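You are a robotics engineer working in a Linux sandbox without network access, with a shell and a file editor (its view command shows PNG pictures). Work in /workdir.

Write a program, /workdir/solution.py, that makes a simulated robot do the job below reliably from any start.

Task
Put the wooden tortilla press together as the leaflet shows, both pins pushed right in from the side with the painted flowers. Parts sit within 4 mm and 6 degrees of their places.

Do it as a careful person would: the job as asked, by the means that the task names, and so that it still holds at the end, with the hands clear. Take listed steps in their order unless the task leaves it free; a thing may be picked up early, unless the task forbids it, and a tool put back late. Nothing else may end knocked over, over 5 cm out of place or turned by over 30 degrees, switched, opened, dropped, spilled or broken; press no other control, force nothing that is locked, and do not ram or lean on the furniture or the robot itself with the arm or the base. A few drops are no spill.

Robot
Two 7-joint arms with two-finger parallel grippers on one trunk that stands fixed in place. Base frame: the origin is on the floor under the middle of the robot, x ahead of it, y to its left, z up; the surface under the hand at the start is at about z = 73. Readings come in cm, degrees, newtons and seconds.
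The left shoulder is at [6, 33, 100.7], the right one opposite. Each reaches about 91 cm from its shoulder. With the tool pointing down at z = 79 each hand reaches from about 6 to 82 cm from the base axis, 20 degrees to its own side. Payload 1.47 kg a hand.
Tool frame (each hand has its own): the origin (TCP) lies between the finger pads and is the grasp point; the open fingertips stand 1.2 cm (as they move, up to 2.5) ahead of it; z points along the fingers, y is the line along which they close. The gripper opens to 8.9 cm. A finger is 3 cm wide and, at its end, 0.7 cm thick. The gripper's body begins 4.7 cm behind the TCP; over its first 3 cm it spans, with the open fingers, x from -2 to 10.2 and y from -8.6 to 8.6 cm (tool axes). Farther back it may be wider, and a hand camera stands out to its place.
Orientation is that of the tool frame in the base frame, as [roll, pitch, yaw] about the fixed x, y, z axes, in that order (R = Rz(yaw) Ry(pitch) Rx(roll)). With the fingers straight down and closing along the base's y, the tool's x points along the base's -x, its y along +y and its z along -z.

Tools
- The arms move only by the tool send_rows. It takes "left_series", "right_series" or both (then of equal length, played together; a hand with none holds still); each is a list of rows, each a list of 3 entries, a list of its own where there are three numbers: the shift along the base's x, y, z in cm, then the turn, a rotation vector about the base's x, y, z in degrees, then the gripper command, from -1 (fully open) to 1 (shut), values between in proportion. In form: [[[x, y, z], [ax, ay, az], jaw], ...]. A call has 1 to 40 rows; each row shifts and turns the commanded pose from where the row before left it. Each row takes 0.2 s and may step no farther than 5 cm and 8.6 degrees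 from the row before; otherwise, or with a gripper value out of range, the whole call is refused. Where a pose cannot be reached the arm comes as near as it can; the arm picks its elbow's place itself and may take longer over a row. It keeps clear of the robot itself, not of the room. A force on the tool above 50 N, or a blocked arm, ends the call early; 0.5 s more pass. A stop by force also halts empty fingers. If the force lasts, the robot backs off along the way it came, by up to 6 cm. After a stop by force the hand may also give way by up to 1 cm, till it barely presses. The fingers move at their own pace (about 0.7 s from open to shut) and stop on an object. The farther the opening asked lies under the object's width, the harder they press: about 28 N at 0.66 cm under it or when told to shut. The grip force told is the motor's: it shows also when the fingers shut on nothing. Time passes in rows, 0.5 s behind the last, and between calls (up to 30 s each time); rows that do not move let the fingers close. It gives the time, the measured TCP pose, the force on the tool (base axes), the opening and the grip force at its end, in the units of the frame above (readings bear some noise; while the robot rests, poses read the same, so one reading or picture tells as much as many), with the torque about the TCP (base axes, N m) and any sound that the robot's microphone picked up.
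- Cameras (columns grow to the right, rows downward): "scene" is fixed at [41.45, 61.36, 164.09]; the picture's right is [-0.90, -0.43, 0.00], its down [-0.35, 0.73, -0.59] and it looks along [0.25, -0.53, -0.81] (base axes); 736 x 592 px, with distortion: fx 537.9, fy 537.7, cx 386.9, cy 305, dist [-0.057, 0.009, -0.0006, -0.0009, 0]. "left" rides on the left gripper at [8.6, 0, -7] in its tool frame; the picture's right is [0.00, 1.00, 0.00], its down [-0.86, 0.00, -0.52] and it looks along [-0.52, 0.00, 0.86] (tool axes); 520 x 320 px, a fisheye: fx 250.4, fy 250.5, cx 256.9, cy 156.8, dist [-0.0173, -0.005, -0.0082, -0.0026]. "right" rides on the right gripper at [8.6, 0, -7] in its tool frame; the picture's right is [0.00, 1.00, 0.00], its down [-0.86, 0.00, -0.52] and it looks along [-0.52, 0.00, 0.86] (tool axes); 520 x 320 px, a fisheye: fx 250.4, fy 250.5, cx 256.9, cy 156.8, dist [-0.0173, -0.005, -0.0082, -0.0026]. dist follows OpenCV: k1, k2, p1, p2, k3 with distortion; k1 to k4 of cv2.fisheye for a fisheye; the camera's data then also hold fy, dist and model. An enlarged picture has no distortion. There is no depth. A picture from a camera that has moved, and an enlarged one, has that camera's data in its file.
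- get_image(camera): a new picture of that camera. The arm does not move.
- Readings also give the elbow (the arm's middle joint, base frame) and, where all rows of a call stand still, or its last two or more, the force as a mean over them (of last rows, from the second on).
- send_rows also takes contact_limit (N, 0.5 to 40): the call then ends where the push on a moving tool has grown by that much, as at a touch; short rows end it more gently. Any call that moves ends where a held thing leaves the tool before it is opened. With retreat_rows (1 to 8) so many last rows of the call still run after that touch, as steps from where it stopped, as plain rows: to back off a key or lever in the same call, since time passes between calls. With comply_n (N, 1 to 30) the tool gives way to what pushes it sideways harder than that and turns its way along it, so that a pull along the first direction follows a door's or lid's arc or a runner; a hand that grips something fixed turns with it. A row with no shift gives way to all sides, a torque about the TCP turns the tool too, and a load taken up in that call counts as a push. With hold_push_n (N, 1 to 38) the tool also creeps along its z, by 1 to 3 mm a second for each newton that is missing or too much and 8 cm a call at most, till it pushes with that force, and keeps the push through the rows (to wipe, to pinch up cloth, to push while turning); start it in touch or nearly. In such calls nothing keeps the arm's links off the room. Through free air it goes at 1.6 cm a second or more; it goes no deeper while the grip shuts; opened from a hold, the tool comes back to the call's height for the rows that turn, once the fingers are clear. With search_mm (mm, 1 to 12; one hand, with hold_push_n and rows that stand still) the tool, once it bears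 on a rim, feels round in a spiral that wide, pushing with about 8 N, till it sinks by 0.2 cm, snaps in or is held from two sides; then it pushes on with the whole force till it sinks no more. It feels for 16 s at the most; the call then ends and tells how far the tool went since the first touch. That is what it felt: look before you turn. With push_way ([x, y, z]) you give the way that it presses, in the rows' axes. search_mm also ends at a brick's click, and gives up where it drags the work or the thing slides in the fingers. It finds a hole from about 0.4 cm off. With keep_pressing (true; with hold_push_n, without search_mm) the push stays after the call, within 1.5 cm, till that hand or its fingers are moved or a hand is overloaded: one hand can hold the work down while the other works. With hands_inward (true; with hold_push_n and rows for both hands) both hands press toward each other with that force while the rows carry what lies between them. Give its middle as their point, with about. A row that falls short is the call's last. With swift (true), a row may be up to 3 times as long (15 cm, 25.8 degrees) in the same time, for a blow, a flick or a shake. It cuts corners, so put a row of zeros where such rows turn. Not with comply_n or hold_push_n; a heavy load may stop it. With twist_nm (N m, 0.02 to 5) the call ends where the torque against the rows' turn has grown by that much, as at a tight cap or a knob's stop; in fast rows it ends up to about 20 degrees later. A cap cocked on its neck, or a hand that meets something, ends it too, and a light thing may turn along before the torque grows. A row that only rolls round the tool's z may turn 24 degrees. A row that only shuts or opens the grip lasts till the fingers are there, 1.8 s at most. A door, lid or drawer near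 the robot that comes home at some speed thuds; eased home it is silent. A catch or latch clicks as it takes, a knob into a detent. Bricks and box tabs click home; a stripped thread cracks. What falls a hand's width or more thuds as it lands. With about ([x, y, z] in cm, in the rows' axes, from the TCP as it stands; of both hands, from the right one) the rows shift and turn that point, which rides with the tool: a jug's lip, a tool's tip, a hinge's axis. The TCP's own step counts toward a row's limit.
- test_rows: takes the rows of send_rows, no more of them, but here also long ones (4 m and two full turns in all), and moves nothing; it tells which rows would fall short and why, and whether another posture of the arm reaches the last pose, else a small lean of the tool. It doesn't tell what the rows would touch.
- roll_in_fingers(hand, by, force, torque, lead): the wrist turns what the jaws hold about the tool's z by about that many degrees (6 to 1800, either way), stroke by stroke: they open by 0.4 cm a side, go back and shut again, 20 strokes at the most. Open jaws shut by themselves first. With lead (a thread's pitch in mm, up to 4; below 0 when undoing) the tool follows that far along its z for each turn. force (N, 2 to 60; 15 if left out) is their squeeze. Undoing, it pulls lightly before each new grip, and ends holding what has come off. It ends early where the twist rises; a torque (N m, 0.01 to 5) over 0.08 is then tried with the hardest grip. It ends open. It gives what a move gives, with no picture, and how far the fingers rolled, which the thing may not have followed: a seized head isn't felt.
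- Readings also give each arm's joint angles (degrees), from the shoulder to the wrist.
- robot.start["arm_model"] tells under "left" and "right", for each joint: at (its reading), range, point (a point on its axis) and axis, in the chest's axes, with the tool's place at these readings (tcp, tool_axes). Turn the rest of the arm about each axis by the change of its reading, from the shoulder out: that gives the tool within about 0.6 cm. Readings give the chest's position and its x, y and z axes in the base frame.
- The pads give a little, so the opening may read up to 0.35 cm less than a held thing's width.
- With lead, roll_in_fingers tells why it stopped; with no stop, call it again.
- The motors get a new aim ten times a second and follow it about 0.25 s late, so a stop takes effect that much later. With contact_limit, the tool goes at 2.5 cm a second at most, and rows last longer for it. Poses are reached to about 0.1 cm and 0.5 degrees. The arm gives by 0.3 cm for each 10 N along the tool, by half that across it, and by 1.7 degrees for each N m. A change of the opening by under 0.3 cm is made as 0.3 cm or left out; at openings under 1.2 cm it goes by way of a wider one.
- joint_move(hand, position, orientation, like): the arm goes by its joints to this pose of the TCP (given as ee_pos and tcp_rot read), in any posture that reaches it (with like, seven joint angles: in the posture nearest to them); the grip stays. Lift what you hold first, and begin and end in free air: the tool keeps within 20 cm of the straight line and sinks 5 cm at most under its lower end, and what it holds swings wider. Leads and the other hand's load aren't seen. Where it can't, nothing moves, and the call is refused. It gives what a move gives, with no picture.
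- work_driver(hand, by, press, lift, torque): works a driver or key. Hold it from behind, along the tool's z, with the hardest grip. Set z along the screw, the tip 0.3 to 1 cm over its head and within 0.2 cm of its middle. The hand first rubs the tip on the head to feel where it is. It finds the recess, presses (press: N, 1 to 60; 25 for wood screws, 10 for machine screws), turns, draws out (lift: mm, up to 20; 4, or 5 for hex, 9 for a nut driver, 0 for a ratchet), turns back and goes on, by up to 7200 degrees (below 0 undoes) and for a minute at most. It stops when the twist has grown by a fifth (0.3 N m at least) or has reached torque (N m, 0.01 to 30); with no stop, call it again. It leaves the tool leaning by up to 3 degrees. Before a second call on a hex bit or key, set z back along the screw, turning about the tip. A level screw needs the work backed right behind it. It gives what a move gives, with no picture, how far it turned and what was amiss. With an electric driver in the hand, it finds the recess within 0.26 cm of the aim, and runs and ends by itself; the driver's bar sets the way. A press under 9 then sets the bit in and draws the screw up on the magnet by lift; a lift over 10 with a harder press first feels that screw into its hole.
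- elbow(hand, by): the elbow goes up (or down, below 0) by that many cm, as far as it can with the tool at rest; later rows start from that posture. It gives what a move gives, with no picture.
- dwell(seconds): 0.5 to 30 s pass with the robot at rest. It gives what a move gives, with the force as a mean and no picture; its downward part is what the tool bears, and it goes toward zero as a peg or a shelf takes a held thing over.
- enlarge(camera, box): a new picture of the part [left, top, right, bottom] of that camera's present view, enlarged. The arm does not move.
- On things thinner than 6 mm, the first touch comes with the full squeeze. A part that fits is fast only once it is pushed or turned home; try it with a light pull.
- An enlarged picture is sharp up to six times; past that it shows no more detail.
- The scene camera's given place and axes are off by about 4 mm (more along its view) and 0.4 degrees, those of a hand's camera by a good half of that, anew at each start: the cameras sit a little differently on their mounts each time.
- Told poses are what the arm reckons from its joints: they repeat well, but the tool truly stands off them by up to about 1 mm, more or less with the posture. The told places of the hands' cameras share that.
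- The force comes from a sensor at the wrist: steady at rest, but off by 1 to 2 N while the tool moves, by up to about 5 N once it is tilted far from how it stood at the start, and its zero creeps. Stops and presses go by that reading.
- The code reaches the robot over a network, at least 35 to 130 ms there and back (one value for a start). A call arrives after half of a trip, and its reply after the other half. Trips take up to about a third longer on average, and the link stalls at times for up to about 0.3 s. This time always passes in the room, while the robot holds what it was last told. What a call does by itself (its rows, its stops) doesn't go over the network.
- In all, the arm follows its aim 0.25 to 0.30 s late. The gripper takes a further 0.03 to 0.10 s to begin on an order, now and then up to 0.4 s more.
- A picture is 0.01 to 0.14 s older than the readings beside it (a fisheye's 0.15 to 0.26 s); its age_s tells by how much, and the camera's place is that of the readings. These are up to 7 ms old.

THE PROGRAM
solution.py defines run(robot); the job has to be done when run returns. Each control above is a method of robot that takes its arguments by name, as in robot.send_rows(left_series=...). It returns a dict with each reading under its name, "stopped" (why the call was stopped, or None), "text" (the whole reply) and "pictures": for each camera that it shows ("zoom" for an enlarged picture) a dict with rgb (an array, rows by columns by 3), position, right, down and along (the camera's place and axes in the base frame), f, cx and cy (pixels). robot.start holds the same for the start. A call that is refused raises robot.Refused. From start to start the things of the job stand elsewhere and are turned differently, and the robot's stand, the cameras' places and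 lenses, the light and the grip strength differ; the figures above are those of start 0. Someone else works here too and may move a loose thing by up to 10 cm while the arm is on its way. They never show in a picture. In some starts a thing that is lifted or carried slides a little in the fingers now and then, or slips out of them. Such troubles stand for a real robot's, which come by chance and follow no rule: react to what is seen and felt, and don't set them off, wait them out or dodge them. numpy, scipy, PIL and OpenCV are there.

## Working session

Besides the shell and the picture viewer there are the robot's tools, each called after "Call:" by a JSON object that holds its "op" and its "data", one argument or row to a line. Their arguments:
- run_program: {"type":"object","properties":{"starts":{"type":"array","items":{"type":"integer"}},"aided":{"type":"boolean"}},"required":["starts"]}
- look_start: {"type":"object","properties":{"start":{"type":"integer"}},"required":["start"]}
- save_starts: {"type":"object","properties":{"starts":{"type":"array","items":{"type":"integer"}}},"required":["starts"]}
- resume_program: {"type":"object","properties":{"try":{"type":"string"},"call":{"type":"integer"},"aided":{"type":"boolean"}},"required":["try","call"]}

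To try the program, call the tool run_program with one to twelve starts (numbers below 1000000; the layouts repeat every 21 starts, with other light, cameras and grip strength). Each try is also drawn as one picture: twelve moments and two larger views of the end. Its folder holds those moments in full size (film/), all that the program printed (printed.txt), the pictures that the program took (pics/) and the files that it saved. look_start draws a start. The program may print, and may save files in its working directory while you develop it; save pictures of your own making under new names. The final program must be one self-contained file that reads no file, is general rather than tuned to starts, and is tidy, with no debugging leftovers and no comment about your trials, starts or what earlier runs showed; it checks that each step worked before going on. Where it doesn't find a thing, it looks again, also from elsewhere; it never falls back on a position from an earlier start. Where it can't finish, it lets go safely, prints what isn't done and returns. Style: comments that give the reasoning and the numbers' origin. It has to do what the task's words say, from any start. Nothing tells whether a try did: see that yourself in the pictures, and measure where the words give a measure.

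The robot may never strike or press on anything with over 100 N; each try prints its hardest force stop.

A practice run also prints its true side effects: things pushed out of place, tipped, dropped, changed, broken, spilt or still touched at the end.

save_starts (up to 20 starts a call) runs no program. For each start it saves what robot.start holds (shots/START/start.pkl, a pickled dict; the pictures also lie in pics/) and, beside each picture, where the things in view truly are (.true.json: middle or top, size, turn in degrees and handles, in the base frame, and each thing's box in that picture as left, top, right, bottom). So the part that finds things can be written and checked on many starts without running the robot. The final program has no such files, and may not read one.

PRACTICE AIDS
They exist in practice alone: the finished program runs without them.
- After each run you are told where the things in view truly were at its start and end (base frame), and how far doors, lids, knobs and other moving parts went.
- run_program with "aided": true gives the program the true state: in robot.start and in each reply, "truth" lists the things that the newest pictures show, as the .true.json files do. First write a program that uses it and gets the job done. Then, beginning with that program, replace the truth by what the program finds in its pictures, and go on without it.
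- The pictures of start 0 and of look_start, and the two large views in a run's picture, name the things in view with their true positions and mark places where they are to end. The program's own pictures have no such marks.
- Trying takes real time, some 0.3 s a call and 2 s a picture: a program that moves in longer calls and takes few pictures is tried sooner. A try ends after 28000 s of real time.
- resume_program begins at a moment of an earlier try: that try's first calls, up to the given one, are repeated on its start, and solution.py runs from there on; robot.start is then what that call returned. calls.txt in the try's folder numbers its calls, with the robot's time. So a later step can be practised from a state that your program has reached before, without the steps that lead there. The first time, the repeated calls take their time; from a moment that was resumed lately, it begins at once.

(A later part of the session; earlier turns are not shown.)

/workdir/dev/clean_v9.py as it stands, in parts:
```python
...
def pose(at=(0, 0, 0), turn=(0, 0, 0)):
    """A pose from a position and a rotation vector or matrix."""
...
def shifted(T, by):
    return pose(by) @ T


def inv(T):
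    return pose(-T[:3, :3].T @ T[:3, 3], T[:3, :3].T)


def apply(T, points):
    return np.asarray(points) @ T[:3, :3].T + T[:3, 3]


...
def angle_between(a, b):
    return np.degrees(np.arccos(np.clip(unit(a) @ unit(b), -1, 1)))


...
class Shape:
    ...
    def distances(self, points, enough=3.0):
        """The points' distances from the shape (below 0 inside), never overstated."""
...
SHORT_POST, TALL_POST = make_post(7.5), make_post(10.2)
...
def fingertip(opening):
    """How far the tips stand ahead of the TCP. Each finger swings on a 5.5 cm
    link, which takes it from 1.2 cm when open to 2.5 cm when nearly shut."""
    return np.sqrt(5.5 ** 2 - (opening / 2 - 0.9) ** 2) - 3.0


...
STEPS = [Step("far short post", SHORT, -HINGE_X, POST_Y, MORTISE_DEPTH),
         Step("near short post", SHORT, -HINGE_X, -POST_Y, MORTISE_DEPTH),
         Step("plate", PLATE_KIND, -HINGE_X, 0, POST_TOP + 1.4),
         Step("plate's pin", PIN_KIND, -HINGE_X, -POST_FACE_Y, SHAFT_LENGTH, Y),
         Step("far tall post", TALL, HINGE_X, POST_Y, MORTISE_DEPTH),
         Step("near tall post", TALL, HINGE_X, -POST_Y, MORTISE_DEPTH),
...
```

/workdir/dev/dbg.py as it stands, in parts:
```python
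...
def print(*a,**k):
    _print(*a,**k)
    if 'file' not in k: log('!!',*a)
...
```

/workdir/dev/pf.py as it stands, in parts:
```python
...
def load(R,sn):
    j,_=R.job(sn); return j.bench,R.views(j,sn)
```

View /workdir/runs/034_start4207/film.png

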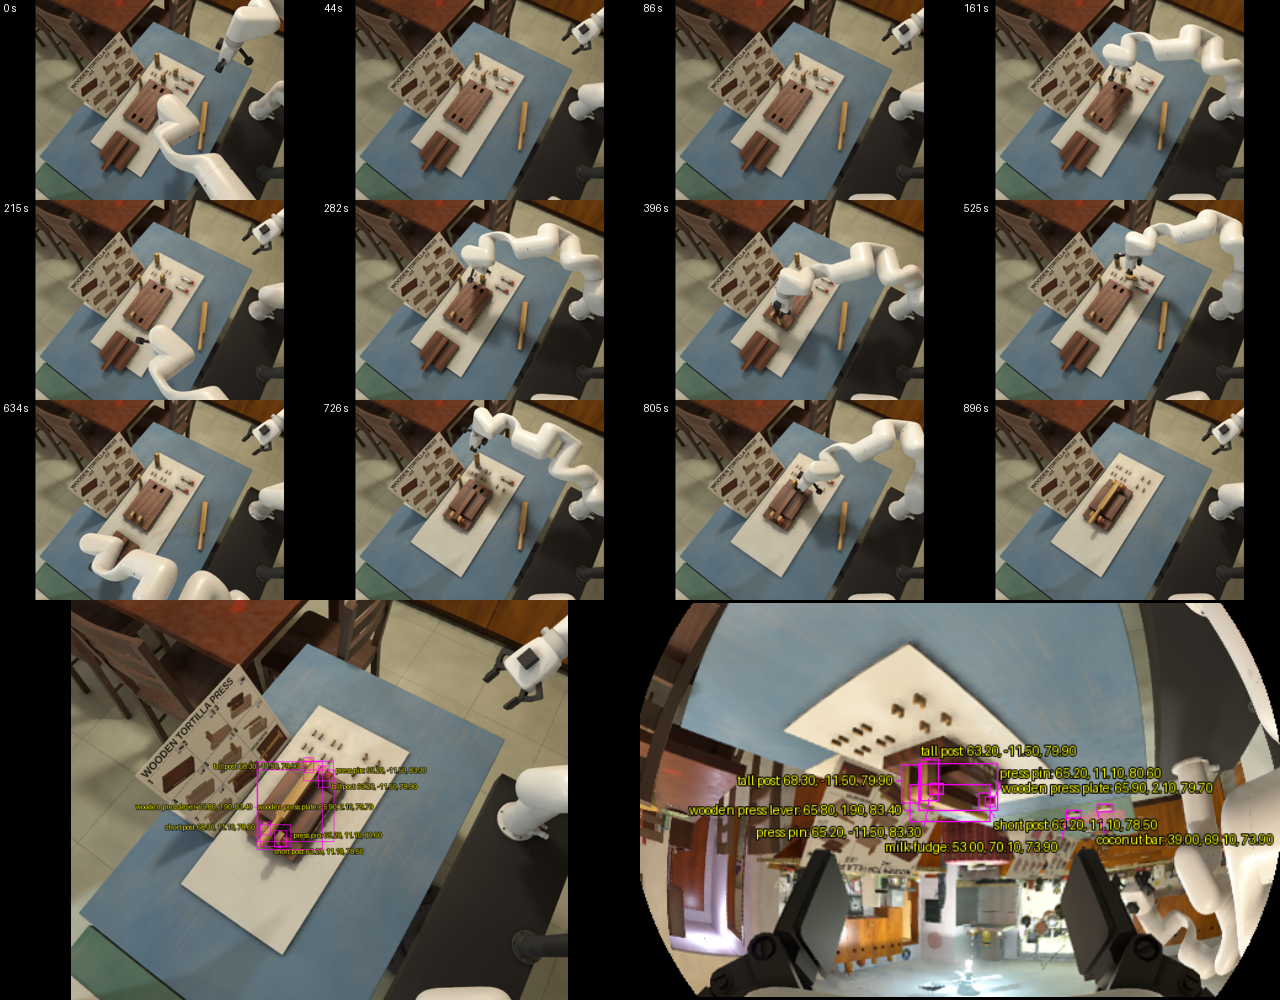

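```bash
cd /workdir; ls runs/034_start4207/pics | grep png | sed -n 62,135p | tr '\n' ' '; head -c 600 runs/034_start4207/pics/$(ls runs/034_start4207/pics | grep json | sed -n 80p)
```

```text
204_zoom.png 205_right.png 206_zoom.png 207_zoom.png 209_zoom.png 210_right.png 211_zoom.png 212_zoom.png 217_zoom.png 218_right.png 219_zoom.png 220_zoom.png 222_zoom.png 223_right.png 224_zoom.png 225_zoom.png 227_zoom.png 228_right.png 229_zoom.png 230_zoom.png 233_zoom.png 234_right.png 235_zoom.png 236_zoom.png 240_zoom.png 241_right.png 242_zoom.png 243_zoom.png 246_zoom.png 247_right.png 248_zoom.png 249_zoom.png 251_zoom.png 252_right.png 253_zoom.png 254_zoom.png 259_zoom.png 260_right.png 261_zoom.png 262_zoom.png 264_zoom.png 265_right.png 266_zoom.png 267_zoom.png 269_zoom.png 270_right.png 271_zoom.png 272_zoom.png 277_right.png 278_zoom.png 293_left.png 296_left.png 299_left.png 303_left.png 307_left.png 310_left.png 313_left.png 321_right.png 324_right.png 327_right.png 330_right.png 334_right.png 337_right.png 341_right.png 345_scene.png 348_right.png 349_scene.png 354_right.png 355_zoom.png 358_right.png 359_zoom.png 366_right.png 367_scene.png 372_right.png {"position": [63.24, -1.04, 90.33], "right": [-0.9997, 0.01, -0.0212], "down": [-0.0127, 0.5322, 0.8466], "along": [0.0197, 0.8466, -0.5318], "f": 602.7, "cx": 250.1, "cy": 342.3, "age_s": 0.195}
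```

```bash
cd /workdir/runs/034_start4207/pics; python3 - <<'EOF'
from PIL import Image
names=['217_zoom','218_right','219_zoom','220_zoom','269_zoom','270_right','271_zoom','272_zoom']
ims=[Image.open(n+'.png').convert('RGB') for n in names]
print([i.size for i in ims])
H=400
ims=[i.resize((int(i.width*H/i.height),H)) for i in ims]
rows=[ims[:4],ims[4:]]
W=max(sum(i.width for i in r) for r in rows)
S=Image.new('RGB',(W,2*H))
for k,r in enumerate(rows):
    x=0
    for i in r: S.paste(i,(x,k*H)); x+=i.width
S.save('/workdir/dev/sheet_4207.png'); print(S.size)
EOF
```

```text
[(520, 520), (520, 320), (520, 520), (520, 520), (520, 520), (520, 320), (520, 520), (520, 520)]
(1850, 800)
```

View /workdir/dev/sheet_4207.png

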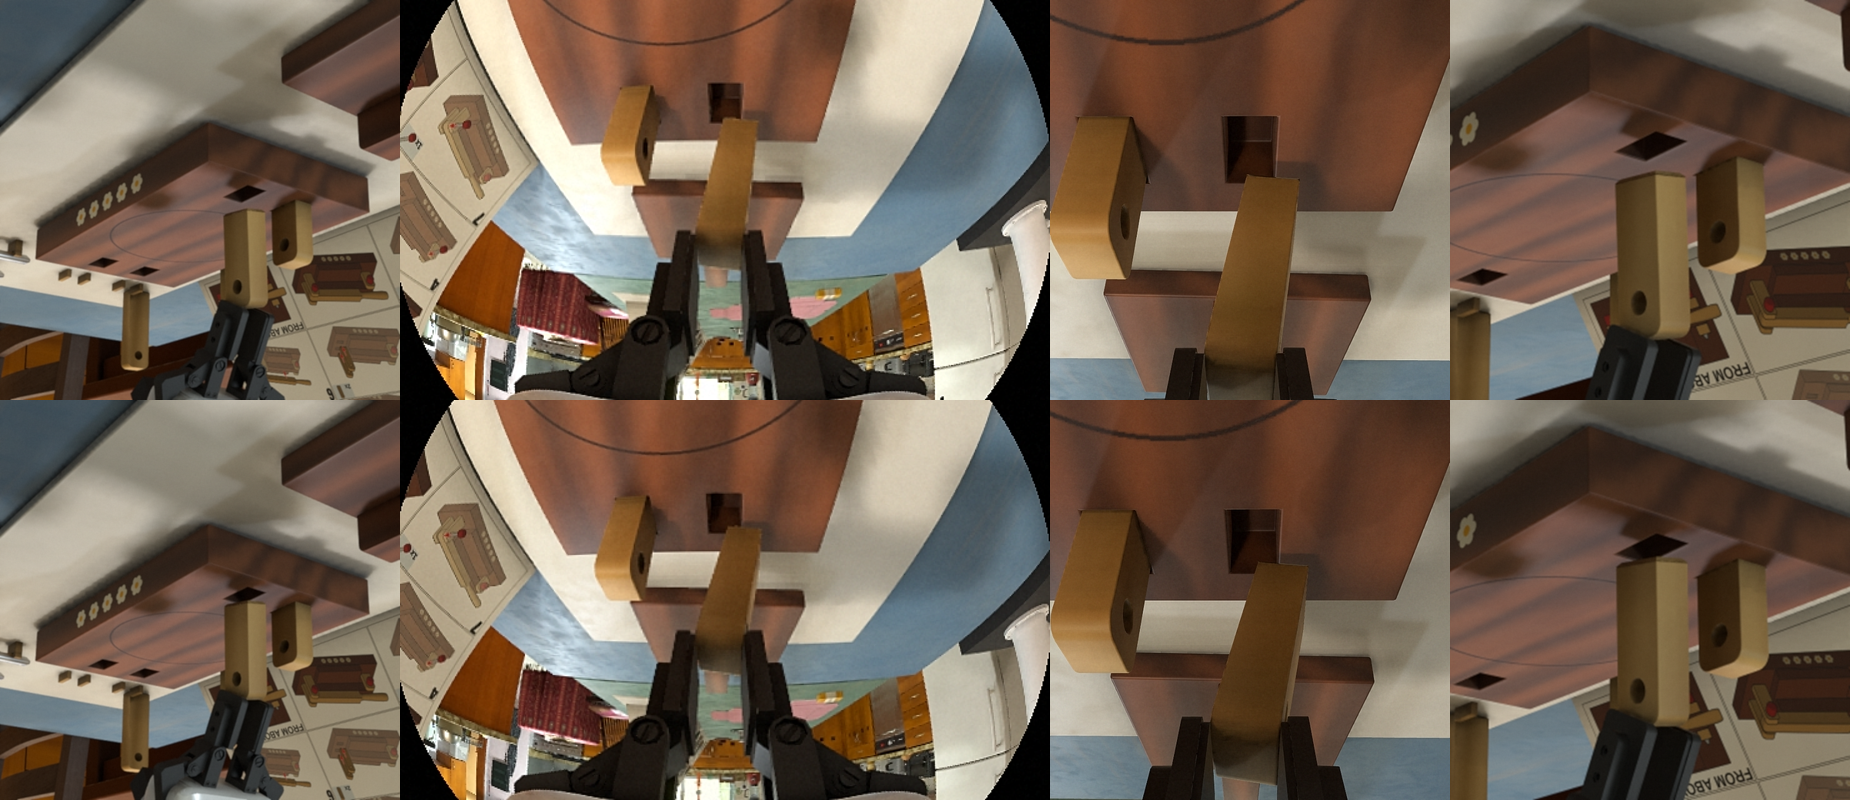

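```bash
cd /workdir; export OMP_NUM_THREADS=1 OPENBLAS_NUM_THREADS=1; cat > dev/area.py <<'EOF'
import sys,glob,pickle,json
sys.path.insert(0,'/workdir/dev')
from clean_v9 import *
def area(shape,T,width):
    pad=np.array([(x,0,fingertip(width)-z) for x in np.arange(-1.4,1.5,0.2) for z in np.arange(0.1,3.7,0.2)])
    return 0.04*(shape.distances(apply(T,pad))<0).sum()
res={}
for f in sorted(glob.glob('runs/0[123]*/snaps.pkl')):
    try: S=pickle.load(open(f,'rb'))[0]
    except Exception as e: continue
    for s in S:
        if s['kind']=='measure' and s['move']:
            k,name,gT,w=s['move'][:4]; load,grip=s['arms'][name=='right']
            if load is not None:
                kind=STEPS[k].kind
                res.setdefault(kind.name,[]).append((round(area(kind.shape,inv(grip),w),2),round(area(kind.shape,gT,w),2),f[5:-10],s['d']))
for n,r in res.items():
    r.sort(); print(n,len(r),'median',r[len(r)//2][0],r[:7])
# the case in 4207: tool pose from the hand camera's told pose
def cam(n):
    p=json.load(open(f'runs/034_start4207/pics/{n}.json')); return pose(p['position'],np.c_[p['right'],p['down'],p['along']])
lens=pose((8.6,0,-7),np.c_[[0,1,0],[-.86,0,-.52],[-.52,0,.86]])
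for n in ('223_right','228_right','270_right'):
    T=cam(n)@inv(lens); post=pose((63.2,11.1,77.35+3.4+3.1),Z*-90)
    print(n,T[:3,3].round(2),'lean %.0f'%angle_between(T[:3,2],-Z),'tips z %.2f'%apply(T,fingertip(1.8)*Z)[2],'post top %.2f'%(post[2,3]+1.6),'area',area(SHORT_POST,inv(post)@shifted(T,(0,0,0)),1.8))
EOF
timeout 500 python3 dev/area.py
```

```text
short post 418 median 7.76 [(np.float64(0.36), np.float64(8.08), '024_start10', 17), (np.float64(0.6), np.float64(8.08), '024_start10', 16), (np.float64(2.64), np.float64(2.84), '024_start1', 22), (np.float64(3.0), np.float64(2.84), '024_start1', 21), (np.float64(4.12), np.float64(4.36), '024_start1', 12), (np.float64(4.28), np.float64(4.36), '022_start4', 21), (np.float64(4.32), np.float64(8.2), '028_start11', 12)]
plate 201 median 7.2 [(np.float64(5.92), np.float64(7.4), '019_start4', 16), (np.float64(6.0), np.float64(7.2), '029_start2108', 23), (np.float64(6.16), np.float64(7.4), '029_start2104', 19), (np.float64(6.2), np.float64(6.76), '032_start3018', 22), (np.float64(6.2), np.float64(7.2), '020_start10', 16), (np.float64(6.36), np.float64(6.64), '031_start2113', 55), (np.float64(6.36), np.float64(6.64), '031_start2113', 57)]
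pin 437 median 3.0 [(np.float64(1.16), np.float64(1.48), '022_start2', 68), (np.float64(1.32), np.float64(1.48), '024_start12', 43), (np.float64(1.36), np.float64(1.48), '022_start2', 69), (np.float64(1.36), np.float64(1.48), '024_start12', 42), (np.float64(1.4), np.float64(1.48), '024_start5', 42), (np.float64(1.44), np.float64(1.48), '024_start12', 44), (np.float64(1.44), np.float64(1.48), '024_start16', 89)]
tall post 401 median 8.08 [(np.float64(0.88), np.float64(5.12), '033_start0', 38), (np.float64(1.0), np.float64(5.12), '033_start0', 37), (np.float64(1.08), np.float64(5.12), '033_start0', 39), (np.float64(2.36), np.float64(5.24), '020_start15', 32), (np.float64(2.4), np.float64(5.24), '020_start15', 31), (np.float64(2.4), np.float64(5.24), '020_start15', 33), (np.float64(2.6), np.float64(5.24), '020_start15', 30)]
lever 161 median 7.2 [(np.float64(3.28), np.float64(4.28), '018_start17', 42), (np.float64(3.4), np.float64(4.28), '018_start17', 41), (np.float64(3.48), np.float64(4.28), '018_start17', 43), (np.float64(4.2), np.float64(4.2), '026_start18', 66), (np.float64(4.2), np.float64(4.2), '026_start18', 67), (np.float64(4.2), np.float64(4.2), '032_start3023', 45), (np.float64(4.2), np.float64(4.2), '032_start3023', 46)]
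223_right [63.37  9.89 88.  ] lean 27 tips z 85.76 post top 85.45 area 0.08
228_right [63.4   9.84 87.92] lean 27 tips z 85.68 post top 85.45 area 0.12
270_right [63.38  9.91 87.94] lean 27 tips z 85.69 post top 85.45 area 0.12
```

```bash
cd /workdir; grep -B3 -A16 "meas d016" runs/024_start10/log.txt | cut -c1-200; echo; grep -B2 -A22 "meas d037" runs/033_start0/log.txt | cut -c1-200
```

```text
  load d015_load.jpg sup 0.84/35 [ 0.87  0.08  2.55  0.53 -0.76 -0.03] err [-0.18 -0.04  0.07]
  picked slip [ 0.87  0.08  2.55  0.53 -0.76 -0.03]
   #154 t273 send_rows r n11 {} at [63.24 10.72 89.99] F [-0.4  0.  -0.4] M [ 0.01 -0.07 -0.03] w 1.8 J [ 20  50  22  62  -1  60 124]  
  meas d016 sup 0.92/70 base 0.89 slip [0.85 0.15 2.71 0.31 0.63 0.38] off [-0.04  0.06  5.31 -0.15 -1.46 -0.51] err [-0.14  0.04  0.07] [ 0.02 -0.01  0.03]1.0
   #159 t275 send_rows r n5 {'contact_limit': 6.0} at [63.21 10.57 87.82] F [-0.4  0.1 -0.4] M [ 0.   -0.08 -0.03] w 1.8 J [ 19  50  23  66   0  55 122]  
  meas d017 sup 0.92/71 base 0.84 slip [0.8  0.16 2.77 0.23 0.52 0.33] off [-0.01  0.03  3.09 -0.02 -0.1   0.12] err [-0.16  0.1   0.07] [ 0.02 -0.03  0.03]1.0
   #164 t283 send_rows r n33 {'contact_limit': 8} at [63.09 10.58 86.78] F [-0.4  0.  -0.5] M [ 0.02 -0.08 -0.03] w 1.8 J [ 19  50  22  67   0  54 122]  
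   #165 t286 send_rows r n9 {'contact_limit': 8} at [63.19 10.59 84.78] F [-1.  -0.9  3. ] M [ 0.02  0.01 -0.03] w 1.8 J [ 19  52  22  68   0  52 121]  
   #166 t287 send_rows r n1 {} at [63.19 10.58 84.55] F [-0.5  0.1  0.1] M [-0.01 -0.09 -0.04] w 3.13 J [ 19  52  22  68   0  51 121]  
   #167 t289 send_rows r n6 {} at [63.19 10.61 91.55] F [-0.5  0.2 -0.2] M [ 0.01 -0.09 -0.03] w 3.13 J [ 20  48  22  63   1  60 122]  
  meas d018 sup 0.98/54 base 0.82 free off [ 0.02  0.01  0.01 -0.    0.13  0.07] err [-0.17  0.09  0.11] [ 0.02 -0.03  0.03]1.0
== plate: plate left cost 0.2 w3.0 from [80.81 31.16 77.31] to [65.52 11.19 80.74] final tilt 0
   #173 t296 send_rows r n26 {} at [ 31.04 -48.09 103.  ] F [-0.6  0.  -0.2] M [ 0.01 -0.09 -0.07] w 3.13 J [-28 -33 -27 140  26  82  69]  
   #174 t296 elbow r n0 {'hand': 'right', 'by': 25} at [ 31.02 -48.08 102.99] F [-0.7 -0.3 -0.5] M [ 0.07 -0.1  -0.05] w 3.13 J [-37 -31 -20 140  30  85  65]  right hand out of reach, approached as fa
   #175 t298 send_rows r n1 {} at [ 31.03 -48.09 102.99] F [-0.6 -0.3 -0.6] M [ 0.07 -0.1  -0.05] w 8.87 J [-37 -31 -20 140  30  85  65]  
   #177 t306 send_rows l n33 {} at [72.45 31.9  85.69] F [-0.3 -0.5 -0.1] M [ 0.07 -0.05  0.  ] w 4.28 J [ -9  46  16  69 -13  66   3]  
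  confirm d019_conf.jpg pl:0.84/152 pi:1.00/8 ta:0.80/20 ta:0.91/22 le:0.92/83 pi:0.97/8
  close [80.85 31.06 77.31] up [0. 0. 1.] sup 0.51 moved [-0.05  0.09  0.    0.   -0.    0.02] err [ 0.12 -0.09  0.01]
   #181 t307 send_rows l n2 {} at [72.36 31.75 84.72] F [ 0.  -0.7 -0.3] M [ 0.09  0.   -0.01] w 4.28 J [ -9  47  16  70 -13  65   3]  
   #182 t310 send_rows l n5 {'contact_limit': 6.0} at [72.39 31.85 78.76] F [-0.2 -0.6 -0.2] M [ 0.08 -0.03 -0.01] w 4.28 J [ -9  51  15  73 -14  58   3]  

  picked slip [ 0.34 -0.04  2.28  0.45  1.4  -0.1 ]
   #266 t413 send_rows r n12 {} at [72.85 -6.52 92.42] F [ 0.8  0.2 -1. ] M [-0.03  0.1   0.  ] w 3.0 J [   8   49   28   59  -28   66 -146]  
  meas d037 sup 0.91/87 base 0.72 slip [ 0.34 -0.06  2.37  0.22  1.55  0.2 ] off [-0.06 -0.14  5.62  0.07  0.39  0.15] err [ 0.09 -0.03 -0.02]
   #271 t416 send_rows r n5 {'contact_limit': 6.0} at [72.97 -6.55 89.84] F [ 0.9  0.2 -0.7] M [-0.04  0.12  0.  ] w 3.0 J [   8   50   27   61  -28   64 -145]  
  meas d038 sup 0.98/79 base 0.65 slip [ 0.33 -0.04  2.26  0.57  1.28  0.03] off [ 0.02 -0.02  3.01  0.28 -0.31 -0.13] err [ 0.1  -0.12  0.01]
   #276 t418 send_rows r n5 {'contact_limit': 6.0} at [73.   -6.55 89.97] F [ 0.7  0.3 -0.9] M [-0.03  0.1   0.  ] w 3.0 J [   7   51   28   60  -28   64 -146]  
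  meas d039 sup 0.97/80 base 0.65 slip [ 0.31 -0.04  2.3   0.61  1.24  0.02] off [-0.02  0.01  3.14  0.03  0.14 -0.13] err [ 0.03 -0.07  0.  ]
   #281 t427 send_rows r n33 {'contact_limit': 8} at [72.99 -6.56 88.93] F [-0.1  1.1 -0.7] M [ 0.06  0.17 -0.02] w 3.0 J [   7   51   27   61  -28   63 -146]  
   #282 t429 send_rows r n9 {'contact_limit': 8} at [72.99 -6.57 86.9 ] F [-0.2  0.1  3.6] M [-0.01  0.17  0.01] w 3.0 J [   7   52   27   63  -29   60 -144]  
   #283 t430 send_rows r n1 {} at [72.99 -6.56 86.89] F [ 0.8  0.2 -0.1] M [-0.03  0.12  0.  ] w 4.28 J [   7   52   27   63  -29   60 -144]  
   #284 t432 send_rows r n6 {} at [72.96 -6.67 93.54] F [ 0.7  0.4 -0.6] M [-0.04  0.1   0.  ] w 4.28 J [   8   49   28   56  -27   69 -147]  
  meas d040 sup 0.91/65 base 0.67 free off [ 0.04  0.    0.06  0.03  0.05 -0.51] err [ 0.12 -0.03  0.02]
== near tall post: tall post right cost 1.7 w3.0 from [ 80.19 -15.2   82.47] to [68.32 -6.6  83.37] final tilt 20
   #290 t435 send_rows r n8 {} at [ 79.78 -15.24  90.61] F [ 1.4  0.5 -0.3] M [-0.06  0.18 -0.02] w 4.28 J [   1   53   26   58  -30   55 -153]  
  confirm d041_conf.jpg pi:1.00/8 ta:0.85/45 le:0.83/62
  close [ 80.35 -15.33  82.47] up [-0. -0.  1.] sup 0.95 moved [-0.13 -0.16  0.   -0.    0.   -0.14] err [ 0.15 -0.13 -0.03]
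   #293 t437 send_rows r n2 {} at [ 79.97 -15.26  89.59] F [ 1.4  0.3 -0.1] M [-0.03  0.2   0.  ] w 4.28 J [   1   53   25   60  -31   53 -152]  
   #294 t440 send_rows r n6 {'contact_limit': 6.0} at [ 79.98 -15.3   83.58] F [ 1.4  0.4 -0.2] M [-0.06  0.18 -0.01] w 4.28 J [   1   57   23   63  -33   46 -150]  
   #295 t441 send_rows r n1 {} at [ 79.99 -15.34  83.59] F [ 1.3  0.4 -0.3] M [-0.06  0.16 -0.02] w 3.0 J [   1   57   23   63  -33   46 -150]  
   #296 t443 send_rows r n4 {} at [ 79.94 -15.33  87.53] F [ 1.3  0.3 -0.7] M [-0.04  0.16 -0.01] w 3.0 J [   1   54   25   60  -31   52 -152]  
  load d042_load.jpg sup 0.95/26 [ 0.07 -0.04 -0.08 -0.26 -0.04  0.11] err [ 0.02 -0.04 -0.02]
  picked slip [ 0.07 -0.04 -0.08 -0.26 -0.04  0.11]
   #300 t446 send_rows r n11 {} at [68.02 -6.52 89.96] F [ 1.3  0.4 -0.6] M [-0.05  0.18 -0.02] w 3.0 J [   4   34   26   90  -33   45 -134]  
  meas d043 sup 0.93/76 base 0.60 slip [ 0.1  -0.03 -0.11 -0.46 -0.01  0.14] off [-0.02  0.01  5.52  0.04  0.26 -0.16] err [-0.02 -0.04  0.03] [ 0.02 -0.01  0.04]0.9
   #305 t449 send_rows r n5 {'contact_limit': 6.0} at [68.01 -6.52 87.52] F [ 1.4  0.3 -0.8] M [-0.04  0.17 -0.01] w 3.0 J [   5   36   25   91  -35   42 -133]  
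```

Call:
{"op": "run_program", "data": {
  "starts": [4211,4212,4213,4214,4215,4216,4217,4218,4219,4220]
}}

```text
start 4211: the program ran to its end; ended at 472 s after 312 calls; force stops 0; side effects: none; picture: runs/035_start4211/film.png
truly, at the start (base frame, cm): short post middle [77.4, 3.7, 77.6], turned 15.0 degrees; short post middle [66.9, -34.1, 77.6], turned -165.0 degrees; tall post middle [75.6, -30.2, 79.0], turned -38.0 degrees; tall post middle [72.2, -22.5, 79.0], turned 148.0 degrees; wooden press plate middle [67.0, 28.1, 76.3], turned 76.0 degrees; wooden press lever middle [51.1, -2.6, 75.2], turned -90.0 degrees; press pin middle [54.1, -20.3, 75.6], turned -90.0 degrees; press pin middle [54.1, -27.3, 75.6], turned -90.0 degrees; wooden press base middle [65.7, -0.2, 75.6], turned -90.0 degrees; press board middle [63.7, -0.2, 74.3], turned -90.0 degrees
truly, at the end (base frame, cm): short post middle [68.2, 11.1, 78.5], turned -90.0 degrees; short post middle [63.2, 11.1, 78.5], turned -90.0 degrees; tall post middle [68.3, -11.5, 79.9], turned 90.0 degrees; tall post middle [63.2, -11.5, 79.9], turned -90.0 degrees; wooden press plate middle [65.8, 2.1, 79.7], turned -90.0 degrees; wooden press lever middle [65.9, 2.0, 83.4], turned -90.0 degrees; press pin middle [65.2, -11.4, 83.4], turned -90.0 degrees; press pin middle [65.1, 11.1, 80.6], turned -90.0 degrees; coconut bar middle [39.0, 69.1, 73.9], turned -175.0 degrees; milk fudge middle [53.0, 70.1, 73.9], turned 176.0 degrees
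truly, parts that move: pink gift box right inner wall turns from 90 (shut) to 0 (open) degrees: 0 at the start, 0 to 0 on the way, 0 at the end
The press is together.

start 4212: the program ran to its end; ended at 546 s after 372 calls; force stops 0; side effects: none; picture: runs/035_start4212/film.png
truly, at the start (base frame, cm): short post middle [70.6, -14.6, 77.6], turned -89.0 degrees; short post middle [80.1, -21.0, 77.6], turned 119.0 degrees; tall post middle [74.3, -27.0, 79.0], turned -139.0 degrees; tall post middle [79.2, -8.1, 79.0], turned 55.0 degrees; wooden press plate middle [71.7, 36.0, 76.3], turned 91.0 degrees; wooden press lever middle [47.2, 12.1, 75.2], turned -110.0 degrees; press pin middle [54.1, -15.3, 75.6], turned -90.0 degrees; press pin middle [54.1, -22.3, 75.6], turned -90.0 degrees; wooden press base middle [65.7, 4.8, 75.6], turned -90.0 degrees; press board middle [63.7, 4.8, 74.3], turned -90.0 degrees
truly, at the end (base frame, cm): short post middle [68.2, 16.1, 78.5], turned 91.0 degrees; short post middle [63.2, 16.1, 78.5], turned 90.0 degrees; tall post middle [68.3, -6.5, 79.9], turned -90.0 degrees; tall post middle [63.2, -6.5, 79.9], turned 90.0 degrees; wooden press plate middle [65.8, 7.1, 79.7], turned -90.0 degrees; wooden press lever middle [65.8, 7.0, 83.4], turned -89.0 degrees; press pin middle [65.2, 16.0, 80.6], turned -90.0 degrees; press pin middle [65.2, -6.5, 83.4], turned -90.0 degrees; coconut bar middle [39.0, 74.1, 73.9], turned -175.0 degrees
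The press is together.

start 4213: the program ran to its end; ended at 477 s after 328 calls; force stops 0; side effects: none; picture: runs/035_start4213/film.png
truly, at the start (base frame, cm): short post middle [67.7, -25.2, 77.6], turned -90.0 degrees; short post middle [63.2, -41.8, 77.6], turned -12.0 degrees; tall post middle [69.0, -40.5, 79.0], turned 8.0 degrees; tall post middle [78.2, -15.2, 79.0], turned 169.0 degrees; wooden press plate middle [66.6, 30.3, 76.3], turned -57.0 degrees; wooden press lever middle [42.3, -4.0, 74.8], turned 65.0 degrees; press pin middle [54.1, -25.3, 75.6], turned -90.0 degrees; press pin middle [54.1, -32.3, 75.6], turned -90.0 degrees; wooden press base middle [65.7, -5.2, 75.6], turned -90.0 degrees; press board middle [63.7, -5.2, 74.3], turned -90.0 degrees
truly, at the end (base frame, cm): short post middle [68.2, 6.1, 78.5], turned 90.0 degrees; short post middle [63.2, 6.1, 78.5], turned -90.0 degrees; tall post middle [68.3, -16.5, 79.9], turned -90.0 degrees; tall post middle [63.2, -16.5, 79.9], turned -90.0 degrees; wooden press plate middle [65.8, -2.9, 79.7], turned -90.0 degrees; wooden press lever middle [65.9, -3.1, 83.4], turned -90.0 degrees; press pin middle [65.1, 6.1, 80.6], turned -90.0 degrees; press pin middle [65.2, -16.5, 83.3], turned -90.0 degrees; coconut bar middle [39.0, 64.1, 73.9], turned -175.0 degrees; milk fudge middle [53.0, 65.1, 73.9], turned 176.0 degrees
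truly, parts that move: pink gift box right inner wall turns from 90 (shut) to 0 (open) degrees: 0 at the start, 0 to 0 on the way, 0 at the end; pink gift box right wall top turns from 90 (shut) to 0 (open) degrees: 0 at the start, 0 to 0 on the way, 0 at the end; pink gift box right front ear turns from 90 (shut) to 0 (open) degrees: -0 at the start, -0 to -0 on the way, -0 at the end; pink gift box right outer wall turns from 90 (shut) to 0 (open) degrees: -0 at the start, -0 to -0 on the way, -0 at the end
The press is together.

start 4214: the program ran to its end; ended at 495 s after 345 calls; force stops 0; side effects: none; picture: runs/035_start4214/film.png
truly, at the start (base frame, cm): short post middle [64.2, -19.2, 77.6], turned -74.0 degrees; short post middle [65.2, -30.8, 77.6], turned -58.0 degrees; tall post middle [71.6, -37.0, 79.0], turned -179.0 degrees; tall post middle [77.4, -17.4, 79.0], turned -66.0 degrees; wooden press plate middle [66.8, 31.1, 76.3], turned -121.0 degrees; wooden press lever middle [38.1, -7.4, 74.3], turned 79.0 degrees; press pin middle [54.1, -20.3, 75.6], turned -90.0 degrees; press pin middle [54.1, -27.3, 75.6], turned -90.0 degrees; wooden press base middle [65.7, -0.2, 75.6], turned -90.0 degrees; press board middle [63.7, -0.2, 74.3], turned -90.0 degrees
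truly, at the end (base frame, cm): short post middle [68.2, 11.1, 78.5], turned -90.0 degrees; short post middle [63.2, 11.1, 78.5], turned 90.0 degrees; tall post middle [68.3, -11.5, 79.9], turned 90.0 degrees; tall post middle [63.1, -11.5, 79.9], turned -90.0 degrees; wooden press plate middle [65.7, 2.1, 79.7], turned -90.0 degrees; wooden press lever middle [65.8, 2.0, 83.4], turned -90.0 degrees; press pin middle [65.2, 11.1, 80.6], turned -90.0 degrees; press pin middle [65.1, -11.4, 83.3], turned -90.0 degrees; coconut bar middle [39.0, 69.1, 73.9], turned -175.0 degrees; milk fudge middle [53.0, 70.1, 73.9], turned 176.0 degrees
truly, parts that move: pink gift box right inner wall turns from 90 (shut) to 0 (open) degrees: 0 at the start, 0 to 0 on the way, 0 at the end
The press is together.

start 4215: the program ran to its end; ended at 679 s after 466 calls; force stops 0; side effects: none; picture: runs/035_start4215/film.png
truly, at the start (base frame, cm): short post middle [70.9, -28.3, 77.6], turned -162.0 degrees; short post middle [63.9, -40.8, 77.6], turned -97.0 degrees; tall post middle [76.7, -45.9, 79.0], turned -2.0 degrees; tall post middle [79.5, -16.8, 79.0], turned -104.0 degrees; wooden press plate middle [68.8, 22.1, 76.3], turned -104.0 degrees; wooden press lever middle [47.1, -12.4, 75.2], turned 75.0 degrees; press pin middle [54.1, -30.3, 75.6], turned -90.0 degrees; press pin middle [54.1, -37.3, 75.6], turned -90.0 degrees
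truly, at the end (base frame, cm): short post middle [63.2, 1.1, 78.5], turned 90.0 degrees; short post middle [68.2, 1.1, 78.5], turned 90.0 degrees; tall post middle [68.3, -21.5, 79.9], turned -90.0 degrees; tall post middle [63.1, -21.5, 79.9], turned -90.0 degrees; wooden press plate middle [65.7, -7.8, 79.7], turned -90.0 degrees; wooden press lever middle [65.7, -8.0, 83.4], turned -89.0 degrees; press pin middle [65.1, -21.5, 83.4], turned -90.0 degrees; press pin middle [65.2, 1.1, 80.6], turned -90.0 degrees; coconut bar middle [39.0, 59.1, 73.9], turned -175.0 degrees; milk fudge middle [53.0, 60.1, 73.9], turned 176.0 degrees; pink gift box right outer wall middle [42.0, 72.4, 73.1], turned to -0.0 degrees (shut 90.0, open 0.0)
truly, parts that move: pink gift box right lid wing turns from 90 (shut) to 0 (open) degrees: 0 at the start, 0 to 0 on the way, 0 at the end; pink gift box right inner wall turns from 90 (shut) to 0 (open) degrees: 0 at the start, 0 to 0 on the way, 0 at the end; pink gift box right back ear turns from 90 (shut) to 0 (open) degrees: 0 at the start, 0 to 0 on the way, 0 at the end; pink gift box right wall top turns from 90 (shut) to 0 (open) degrees: 0 at the start, 0 to 0 on the way, 0 at the end; pink gift box right front ear turns from 90 (shut) to 0 (open) degrees: -0 at the start, -0 to -0 on the way, -0 at the end; pink gift box right outer wall turns from 90 (shut) to 0 (open) degrees: -0 at the start, -0 to -0 on the way, -0 at the end; pink gift box tuck flap turns from 90 (shut) to 0 (open) degrees: -0 at the start, -0 to -0 on the way, -0 at the end
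Trying again: the right arm stopped on its way: stopped in row 13 (right hand): the held thing left the tool; the commanded pose is now the measured one.
Trying again: the plate has slipped out.
The press is together.

start 4216: the program ran to its end; ended at 521 s after 353 calls; force stops 0; side effects: none; picture: runs/035_start4216/film.png
truly, at the start (base frame, cm): short post middle [72.7, -20.2, 77.6], turned -90.0 degrees; short post middle [85.5, -29.8, 77.6], turned 135.0 degrees; tall post middle [69.7, -30.3, 79.0], turned 83.0 degrees; tall post middle [68.6, -19.9, 79.0], turned -20.0 degrees; wooden press plate middle [71.4, 29.8, 76.3], turned -13.0 degrees; wooden press lever middle [43.8, -5.7, 74.9], turned -16.0 degrees; press pin middle [59.1, -20.3, 75.6], turned -90.0 degrees; press pin middle [59.1, -27.3, 75.6], turned -90.0 degrees
truly, at the end (base frame, cm): short post middle [68.2, 11.1, 78.5], turned -90.0 degrees; short post middle [73.3, 11.1, 78.5], turned 90.0 degrees; tall post middle [68.2, -11.5, 79.9], turned -90.0 degrees; tall post middle [73.3, -11.5, 79.9], turned 90.0 degrees; wooden press plate middle [70.8, 2.1, 79.7], turned -90.0 degrees; wooden press lever middle [70.8, 2.0, 83.4], turned -89.0 degrees; press pin middle [70.2, 11.0, 80.6], turned -90.0 degrees; press pin middle [70.2, -11.4, 83.3], turned -90.0 degrees; coconut bar middle [44.0, 69.1, 73.9], turned -175.0 degrees
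truly, parts that move: pink gift box right inner wall turns from 90 (shut) to 0 (open) degrees: 0 at the start, 0 to 0 on the way, 0 at the end
The press is together.

start 4217: the program ran to its end; ended at 723 s after 456 calls; force stops 0; side effects: none; picture: runs/035_start4217/film.png
truly, at the start (base frame, cm): short post middle [79.1, -6.6, 77.6], turned -52.0 degrees; short post middle [71.8, -29.3, 77.6], turned -128.0 degrees; tall post middle [66.9, -32.3, 79.0], turned 33.0 degrees; tall post middle [75.2, -20.2, 79.0], turned -90.0 degrees; wooden press plate middle [66.9, 32.4, 76.3], turned 118.0 degrees; wooden press lever middle [43.9, 7.1, 74.8], turned 83.0 degrees; press pin middle [54.1, -20.3, 75.6], turned -90.0 degrees; press pin middle [54.1, -27.3, 75.6], turned -90.0 degrees; wooden press base middle [65.7, -0.2, 75.6], turned -90.0 degrees; press board middle [63.7, -0.2, 74.3], turned -90.0 degrees
truly, at the end (base frame, cm): short post middle [68.2, 11.1, 78.5], turned -90.0 degrees; short post middle [63.1, 11.1, 78.5], turned 90.0 degrees; tall post middle [68.3, -11.5, 79.9], turned 90.0 degrees; tall post middle [63.1, -11.5, 79.9], turned -90.0 degrees; wooden press plate middle [65.7, 2.1, 79.7], turned -90.0 degrees; wooden press lever middle [65.8, 1.9, 83.4], turned -89.0 degrees; press pin middle [65.1, 11.0, 80.6], turned -89.0 degrees; press pin middle [65.1, -11.5, 83.3], turned -90.0 degrees; coconut bar middle [39.0, 69.1, 73.9], turned -175.0 degrees; milk fudge middle [53.0, 70.1, 73.9], turned 176.0 degrees
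truly, parts that move: pink gift box right inner wall turns from 90 (shut) to 0 (open) degrees: 0 at the start, 0 to 0 on the way, 0 at the end; pink gift box right lid wing turns from 90 (shut) to 0 (open) degrees: 0 at the start, 0 to 0 on the way, 0 at the end; pink gift box right back ear turns from 90 (shut) to 0 (open) degrees: 0 at the start, 0 to 0 on the way, 0 at the end; pink gift box right wall top turns from 90 (shut) to 0 (open) degrees: 0 at the start, 0 to 0 on the way, 0 at the end
Trying again: the right arm stopped on its way: stopped in row 15 (right hand): the held thing left the tool; the commanded pose is now the measured one.
Trying again: the tall post has slipped out.
The press is together.

start 4218: the program ran to its end; ended at 464 s after 327 calls; force stops 0; side effects: none; picture: runs/035_start4218/film.png
truly, at the start (base frame, cm): short post middle [77.5, -6.5, 77.6], turned 102.0 degrees; short post middle [69.6, -43.8, 77.6], turned -86.0 degrees; tall post middle [74.5, -40.3, 79.0], turned -36.0 degrees; tall post middle [75.2, -30.2, 79.0], turned -90.0 degrees; wooden press plate middle [61.7, 22.3, 76.3], turned 107.0 degrees; wooden press lever middle [43.2, -21.8, 74.6], turned -85.0 degrees; press pin middle [54.1, -30.3, 75.6], turned -90.0 degrees; press pin middle [54.1, -37.3, 75.6], turned -90.0 degrees; wooden press base middle [65.7, -10.2, 75.6], turned -90.0 degrees; press board middle [63.7, -10.2, 74.3], turned -90.0 degrees
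truly, at the end (base frame, cm): short post middle [63.2, 1.1, 78.5], turned 90.0 degrees; short post middle [68.2, 1.1, 78.5], turned -90.0 degrees; tall post middle [68.3, -21.5, 79.9], turned -90.0 degrees; tall post middle [63.2, -21.5, 79.9], turned 90.0 degrees; wooden press plate middle [65.8, -7.8, 79.7], turned -90.0 degrees; wooden press lever middle [65.8, -8.0, 83.4], turned -89.0 degrees; press pin middle [65.2, -21.5, 83.3], turned -89.0 degrees; press pin middle [65.2, 1.2, 80.6], turned -90.0 degrees; coconut bar middle [39.0, 59.1, 73.9], turned -175.0 degrees; pink gift box right inner wall middle [42.0, 66.8, 73.1], turned to 0.0 degrees (shut 90.0, open 0.0); milk fudge middle [53.0, 60.1, 73.9], turned 176.0 degrees; pink gift box right wall top middle [42.0, 69.6, 73.1], turned to 0.0 degrees (shut 90.0, open 0.0); pink gift box right outer wall middle [42.0, 72.4, 73.1], turned to -0.0 degrees (shut 90.0, open 0.0); pink gift box right back ear middle [49.8, 72.9, 73.1], turned to 0.0 degrees (shut 90.0, open 0.0)
truly, parts that move: pink gift box right lid wing turns from 90 (shut) to 0 (open) degrees: 0 at the start, 0 to 0 on the way, 0 at the end; pink gift box right inner wall turns from 90 (shut) to 0 (open) degrees: 0 at the start, 0 to 0 on the way, 0 at the end; pink gift box right back ear turns from 90 (shut) to 0 (open) degrees: 0 at the start, 0 to 0 on the way, 0 at the end; pink gift box right wall top turns from 90 (shut) to 0 (open) degrees: 0 at the start, 0 to 0 on the way, 0 at the end; pink gift box right outer wall turns from 90 (shut) to 0 (open) degrees: -0 at the start, -0 to -0 on the way, -0 at the end; pink gift box right front ear turns from 90 (shut) to 0 (open) degrees: -0 at the start, -0 to -0 on the way, -0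 at the end
The press is together.

start 4219: the program ran to its end; ended at 492 s after 335 calls; force stops 0; side effects: none; picture: runs/035_start4219/film.png
truly, at the start (base frame, cm): short post middle [70.4, -21.9, 77.6], turned -125.0 degrees; short post middle [69.6, -34.9, 77.6], turned 149.0 degrees; tall post middle [79.3, -26.2, 79.0], turned -138.0 degrees; tall post middle [75.2, -20.2, 79.0], turned -90.0 degrees; wooden press plate middle [61.9, 29.4, 76.3], turned 86.0 degrees; wooden press lever middle [46.3, -2.4, 75.2], turned -62.0 degrees; press pin middle [54.1, -20.3, 75.6], turned -90.0 degrees; press pin middle [54.1, -27.3, 75.6], turned -90.0 degrees; wooden press base middle [65.7, -0.2, 75.6], turned -90.0 degrees; press board middle [63.7, -0.2, 74.3], turned -90.0 degrees
truly, at the end (base frame, cm): short post middle [63.2, 11.1, 78.5], turned -90.0 degrees; short post middle [68.2, 11.1, 78.5], turned 90.0 degrees; tall post middle [68.3, -11.5, 79.9], turned -90.0 degrees; tall post middle [63.2, -11.5, 79.9], turned -90.0 degrees; wooden press plate middle [65.8, 2.1, 79.7], turned -90.0 degrees; wooden press lever middle [65.8, 1.9, 83.4], turned -89.0 degrees; press pin middle [65.1, 11.1, 80.6], turned -90.0 degrees; press pin middle [65.2, -11.5, 83.3], turned -90.0 degrees; coconut bar middle [39.0, 69.1, 73.9], turned -175.0 degrees; milk fudge middle [53.0, 70.1, 73.9], turned 176.0 degrees
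truly, parts that move: pink gift box right inner wall turns from 90 (shut) to 0 (open) degrees: 0 at the start, 0 to 0 on the way, 0 at the end
The press is together.

start 4220: the program ran to its end; ended at 1062 s after 663 calls; force stops 0; side effects: none; picture: runs/035_start4220/film.png
truly, at the start (base frame, cm): short post middle [78.6, -11.6, 77.6], turned 76.0 degrees; short post middle [67.7, -37.1, 77.6], turned -144.0 degrees; tall post middle [73.6, -36.1, 79.0], turned 47.0 degrees; tall post middle [75.2, -20.2, 79.0], turned -90.0 degrees; wooden press plate middle [69.2, 34.5, 76.3], turned 162.0 degrees; wooden press lever middle [43.5, 10.2, 74.3], turned -92.0 degrees; press pin middle [54.1, -20.3, 75.6], turned -90.0 degrees; press pin middle [54.1, -27.3, 75.6], turned -90.0 degrees; wooden press base middle [65.7, -0.2, 75.6], turned -90.0 degrees; press board middle [63.7, -0.2, 74.3], turned -90.0 degrees
truly, at the end (base frame, cm): short post middle [68.2, 11.1, 78.5], turned 90.0 degrees; short post middle [63.2, 11.1, 78.5], turned -90.0 degrees; tall post middle [68.3, -11.5, 79.9], turned 90.0 degrees; tall post middle [63.2, -11.6, 79.9], turned -90.0 degrees; wooden press plate middle [65.7, 2.1, 79.7], turned -90.0 degrees; wooden press lever middle [65.7, 1.9, 83.4], turned -89.0 degrees; press pin middle [65.2, 11.0, 80.6], turned -90.0 degrees; press pin middle [65.2, -11.5, 83.4], turned -90.0 degrees; coconut bar middle [39.0, 69.1, 73.9], turned -175.0 degrees; milk fudge middle [53.0, 70.1, 73.9], turned 176.0 degrees
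truly, parts that move: pink gift box right inner wall turns from 90 (shut) to 0 (open) degrees: 0 at the start, 0 to 0 on the way, 0 at the end; pink gift box right lid wing turns from 90 (shut) to 0 (open) degrees: 0 at the start, 0 to 0 on the way, 0 at the end; pink gift box right wall top turns from 90 (shut) to 0 (open) degrees: 0 at the start, 0 to 0 on the way, 0 at the end
Trying again: the right arm stopped on its way: stopped in row 5 (right hand): the held thing left the tool; the commanded pose is now the measured one.
Trying again: the short post has slipped out.
Trying again: the left arm stopped on its way: stopped in row 4 (left hand): the held thing left the tool; the commanded pose is now the measured one.
Trying again: the left arm stopped on its way: stopped in row 11 (left hand): the held thing left the tool; the commanded pose is now the measured one.
The press is together.
```

```bash
cd /workdir; cmp solution.py runs/035_start4220/solution.py && cmp solution.py runs/034_start4200/solution.py && echo "solution.py is the tested file"; grep -n "^import\|^from\|print(" solution.py; for d in runs/034_* runs/035_*; do echo "${d#runs/} slips $(grep -c 'left the tool\|slipped out' $d/printed.txt) other $(grep 'Trying' $d/printed.txt | grep -vc 'left the tool\|slipped out') $(tail -1 $d/printed.txt)"; done
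```

```text
solution.py is the tested file
15:import contextlib
16:import copy
17:import functools
18:import itertools
20:import cv2
21:import numpy as np
22:from scipy.ndimage import uniform_filter
23:from scipy.spatial import ConvexHull
24:from scipy.spatial.transform import Rotation
1751:                print(f"Trying again: {trouble}.")
2057:    print("Not done: " + ", ".join(undone) + "." if undone else "The press is together.")
034_start4200 slips 0 other 0 The press is together.
034_start4201 slips 0 other 0 The press is together.
034_start4202 slips 0 other 0 The press is together.
034_start4203 slips 1 other 0 The press is together.
034_start4204 slips 2 other 0 The press is together.
034_start4205 slips 0 other 0 The press is together.
034_start4206 slips 0 other 0 The press is together.
034_start4207 slips 1 other 1 The press is together.
034_start4208 slips 0 other 0 The press is together.
034_start4209 slips 0 other 0 The press is together.
034_start4210 slips 0 other 0 The press is together.
035_start4211 slips 0 other 0 The press is together.
035_start4212 slips 0 other 0 The press is together.
035_start4213 slips 0 other 0 The press is together.
035_start4214 slips 0 other 0 The press is together.
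035_start4215 slips 2 other 0 The press is together.
035_start4216 slips 0 other 0 The press is together.
035_start4217 slips 2 other 0 The press is together.
035_start4218 slips 0 other 0 The press is together.
035_start4219 slips 0 other 0 The press is together.
035_start4220 slips 4 other 0 The press is together.
```

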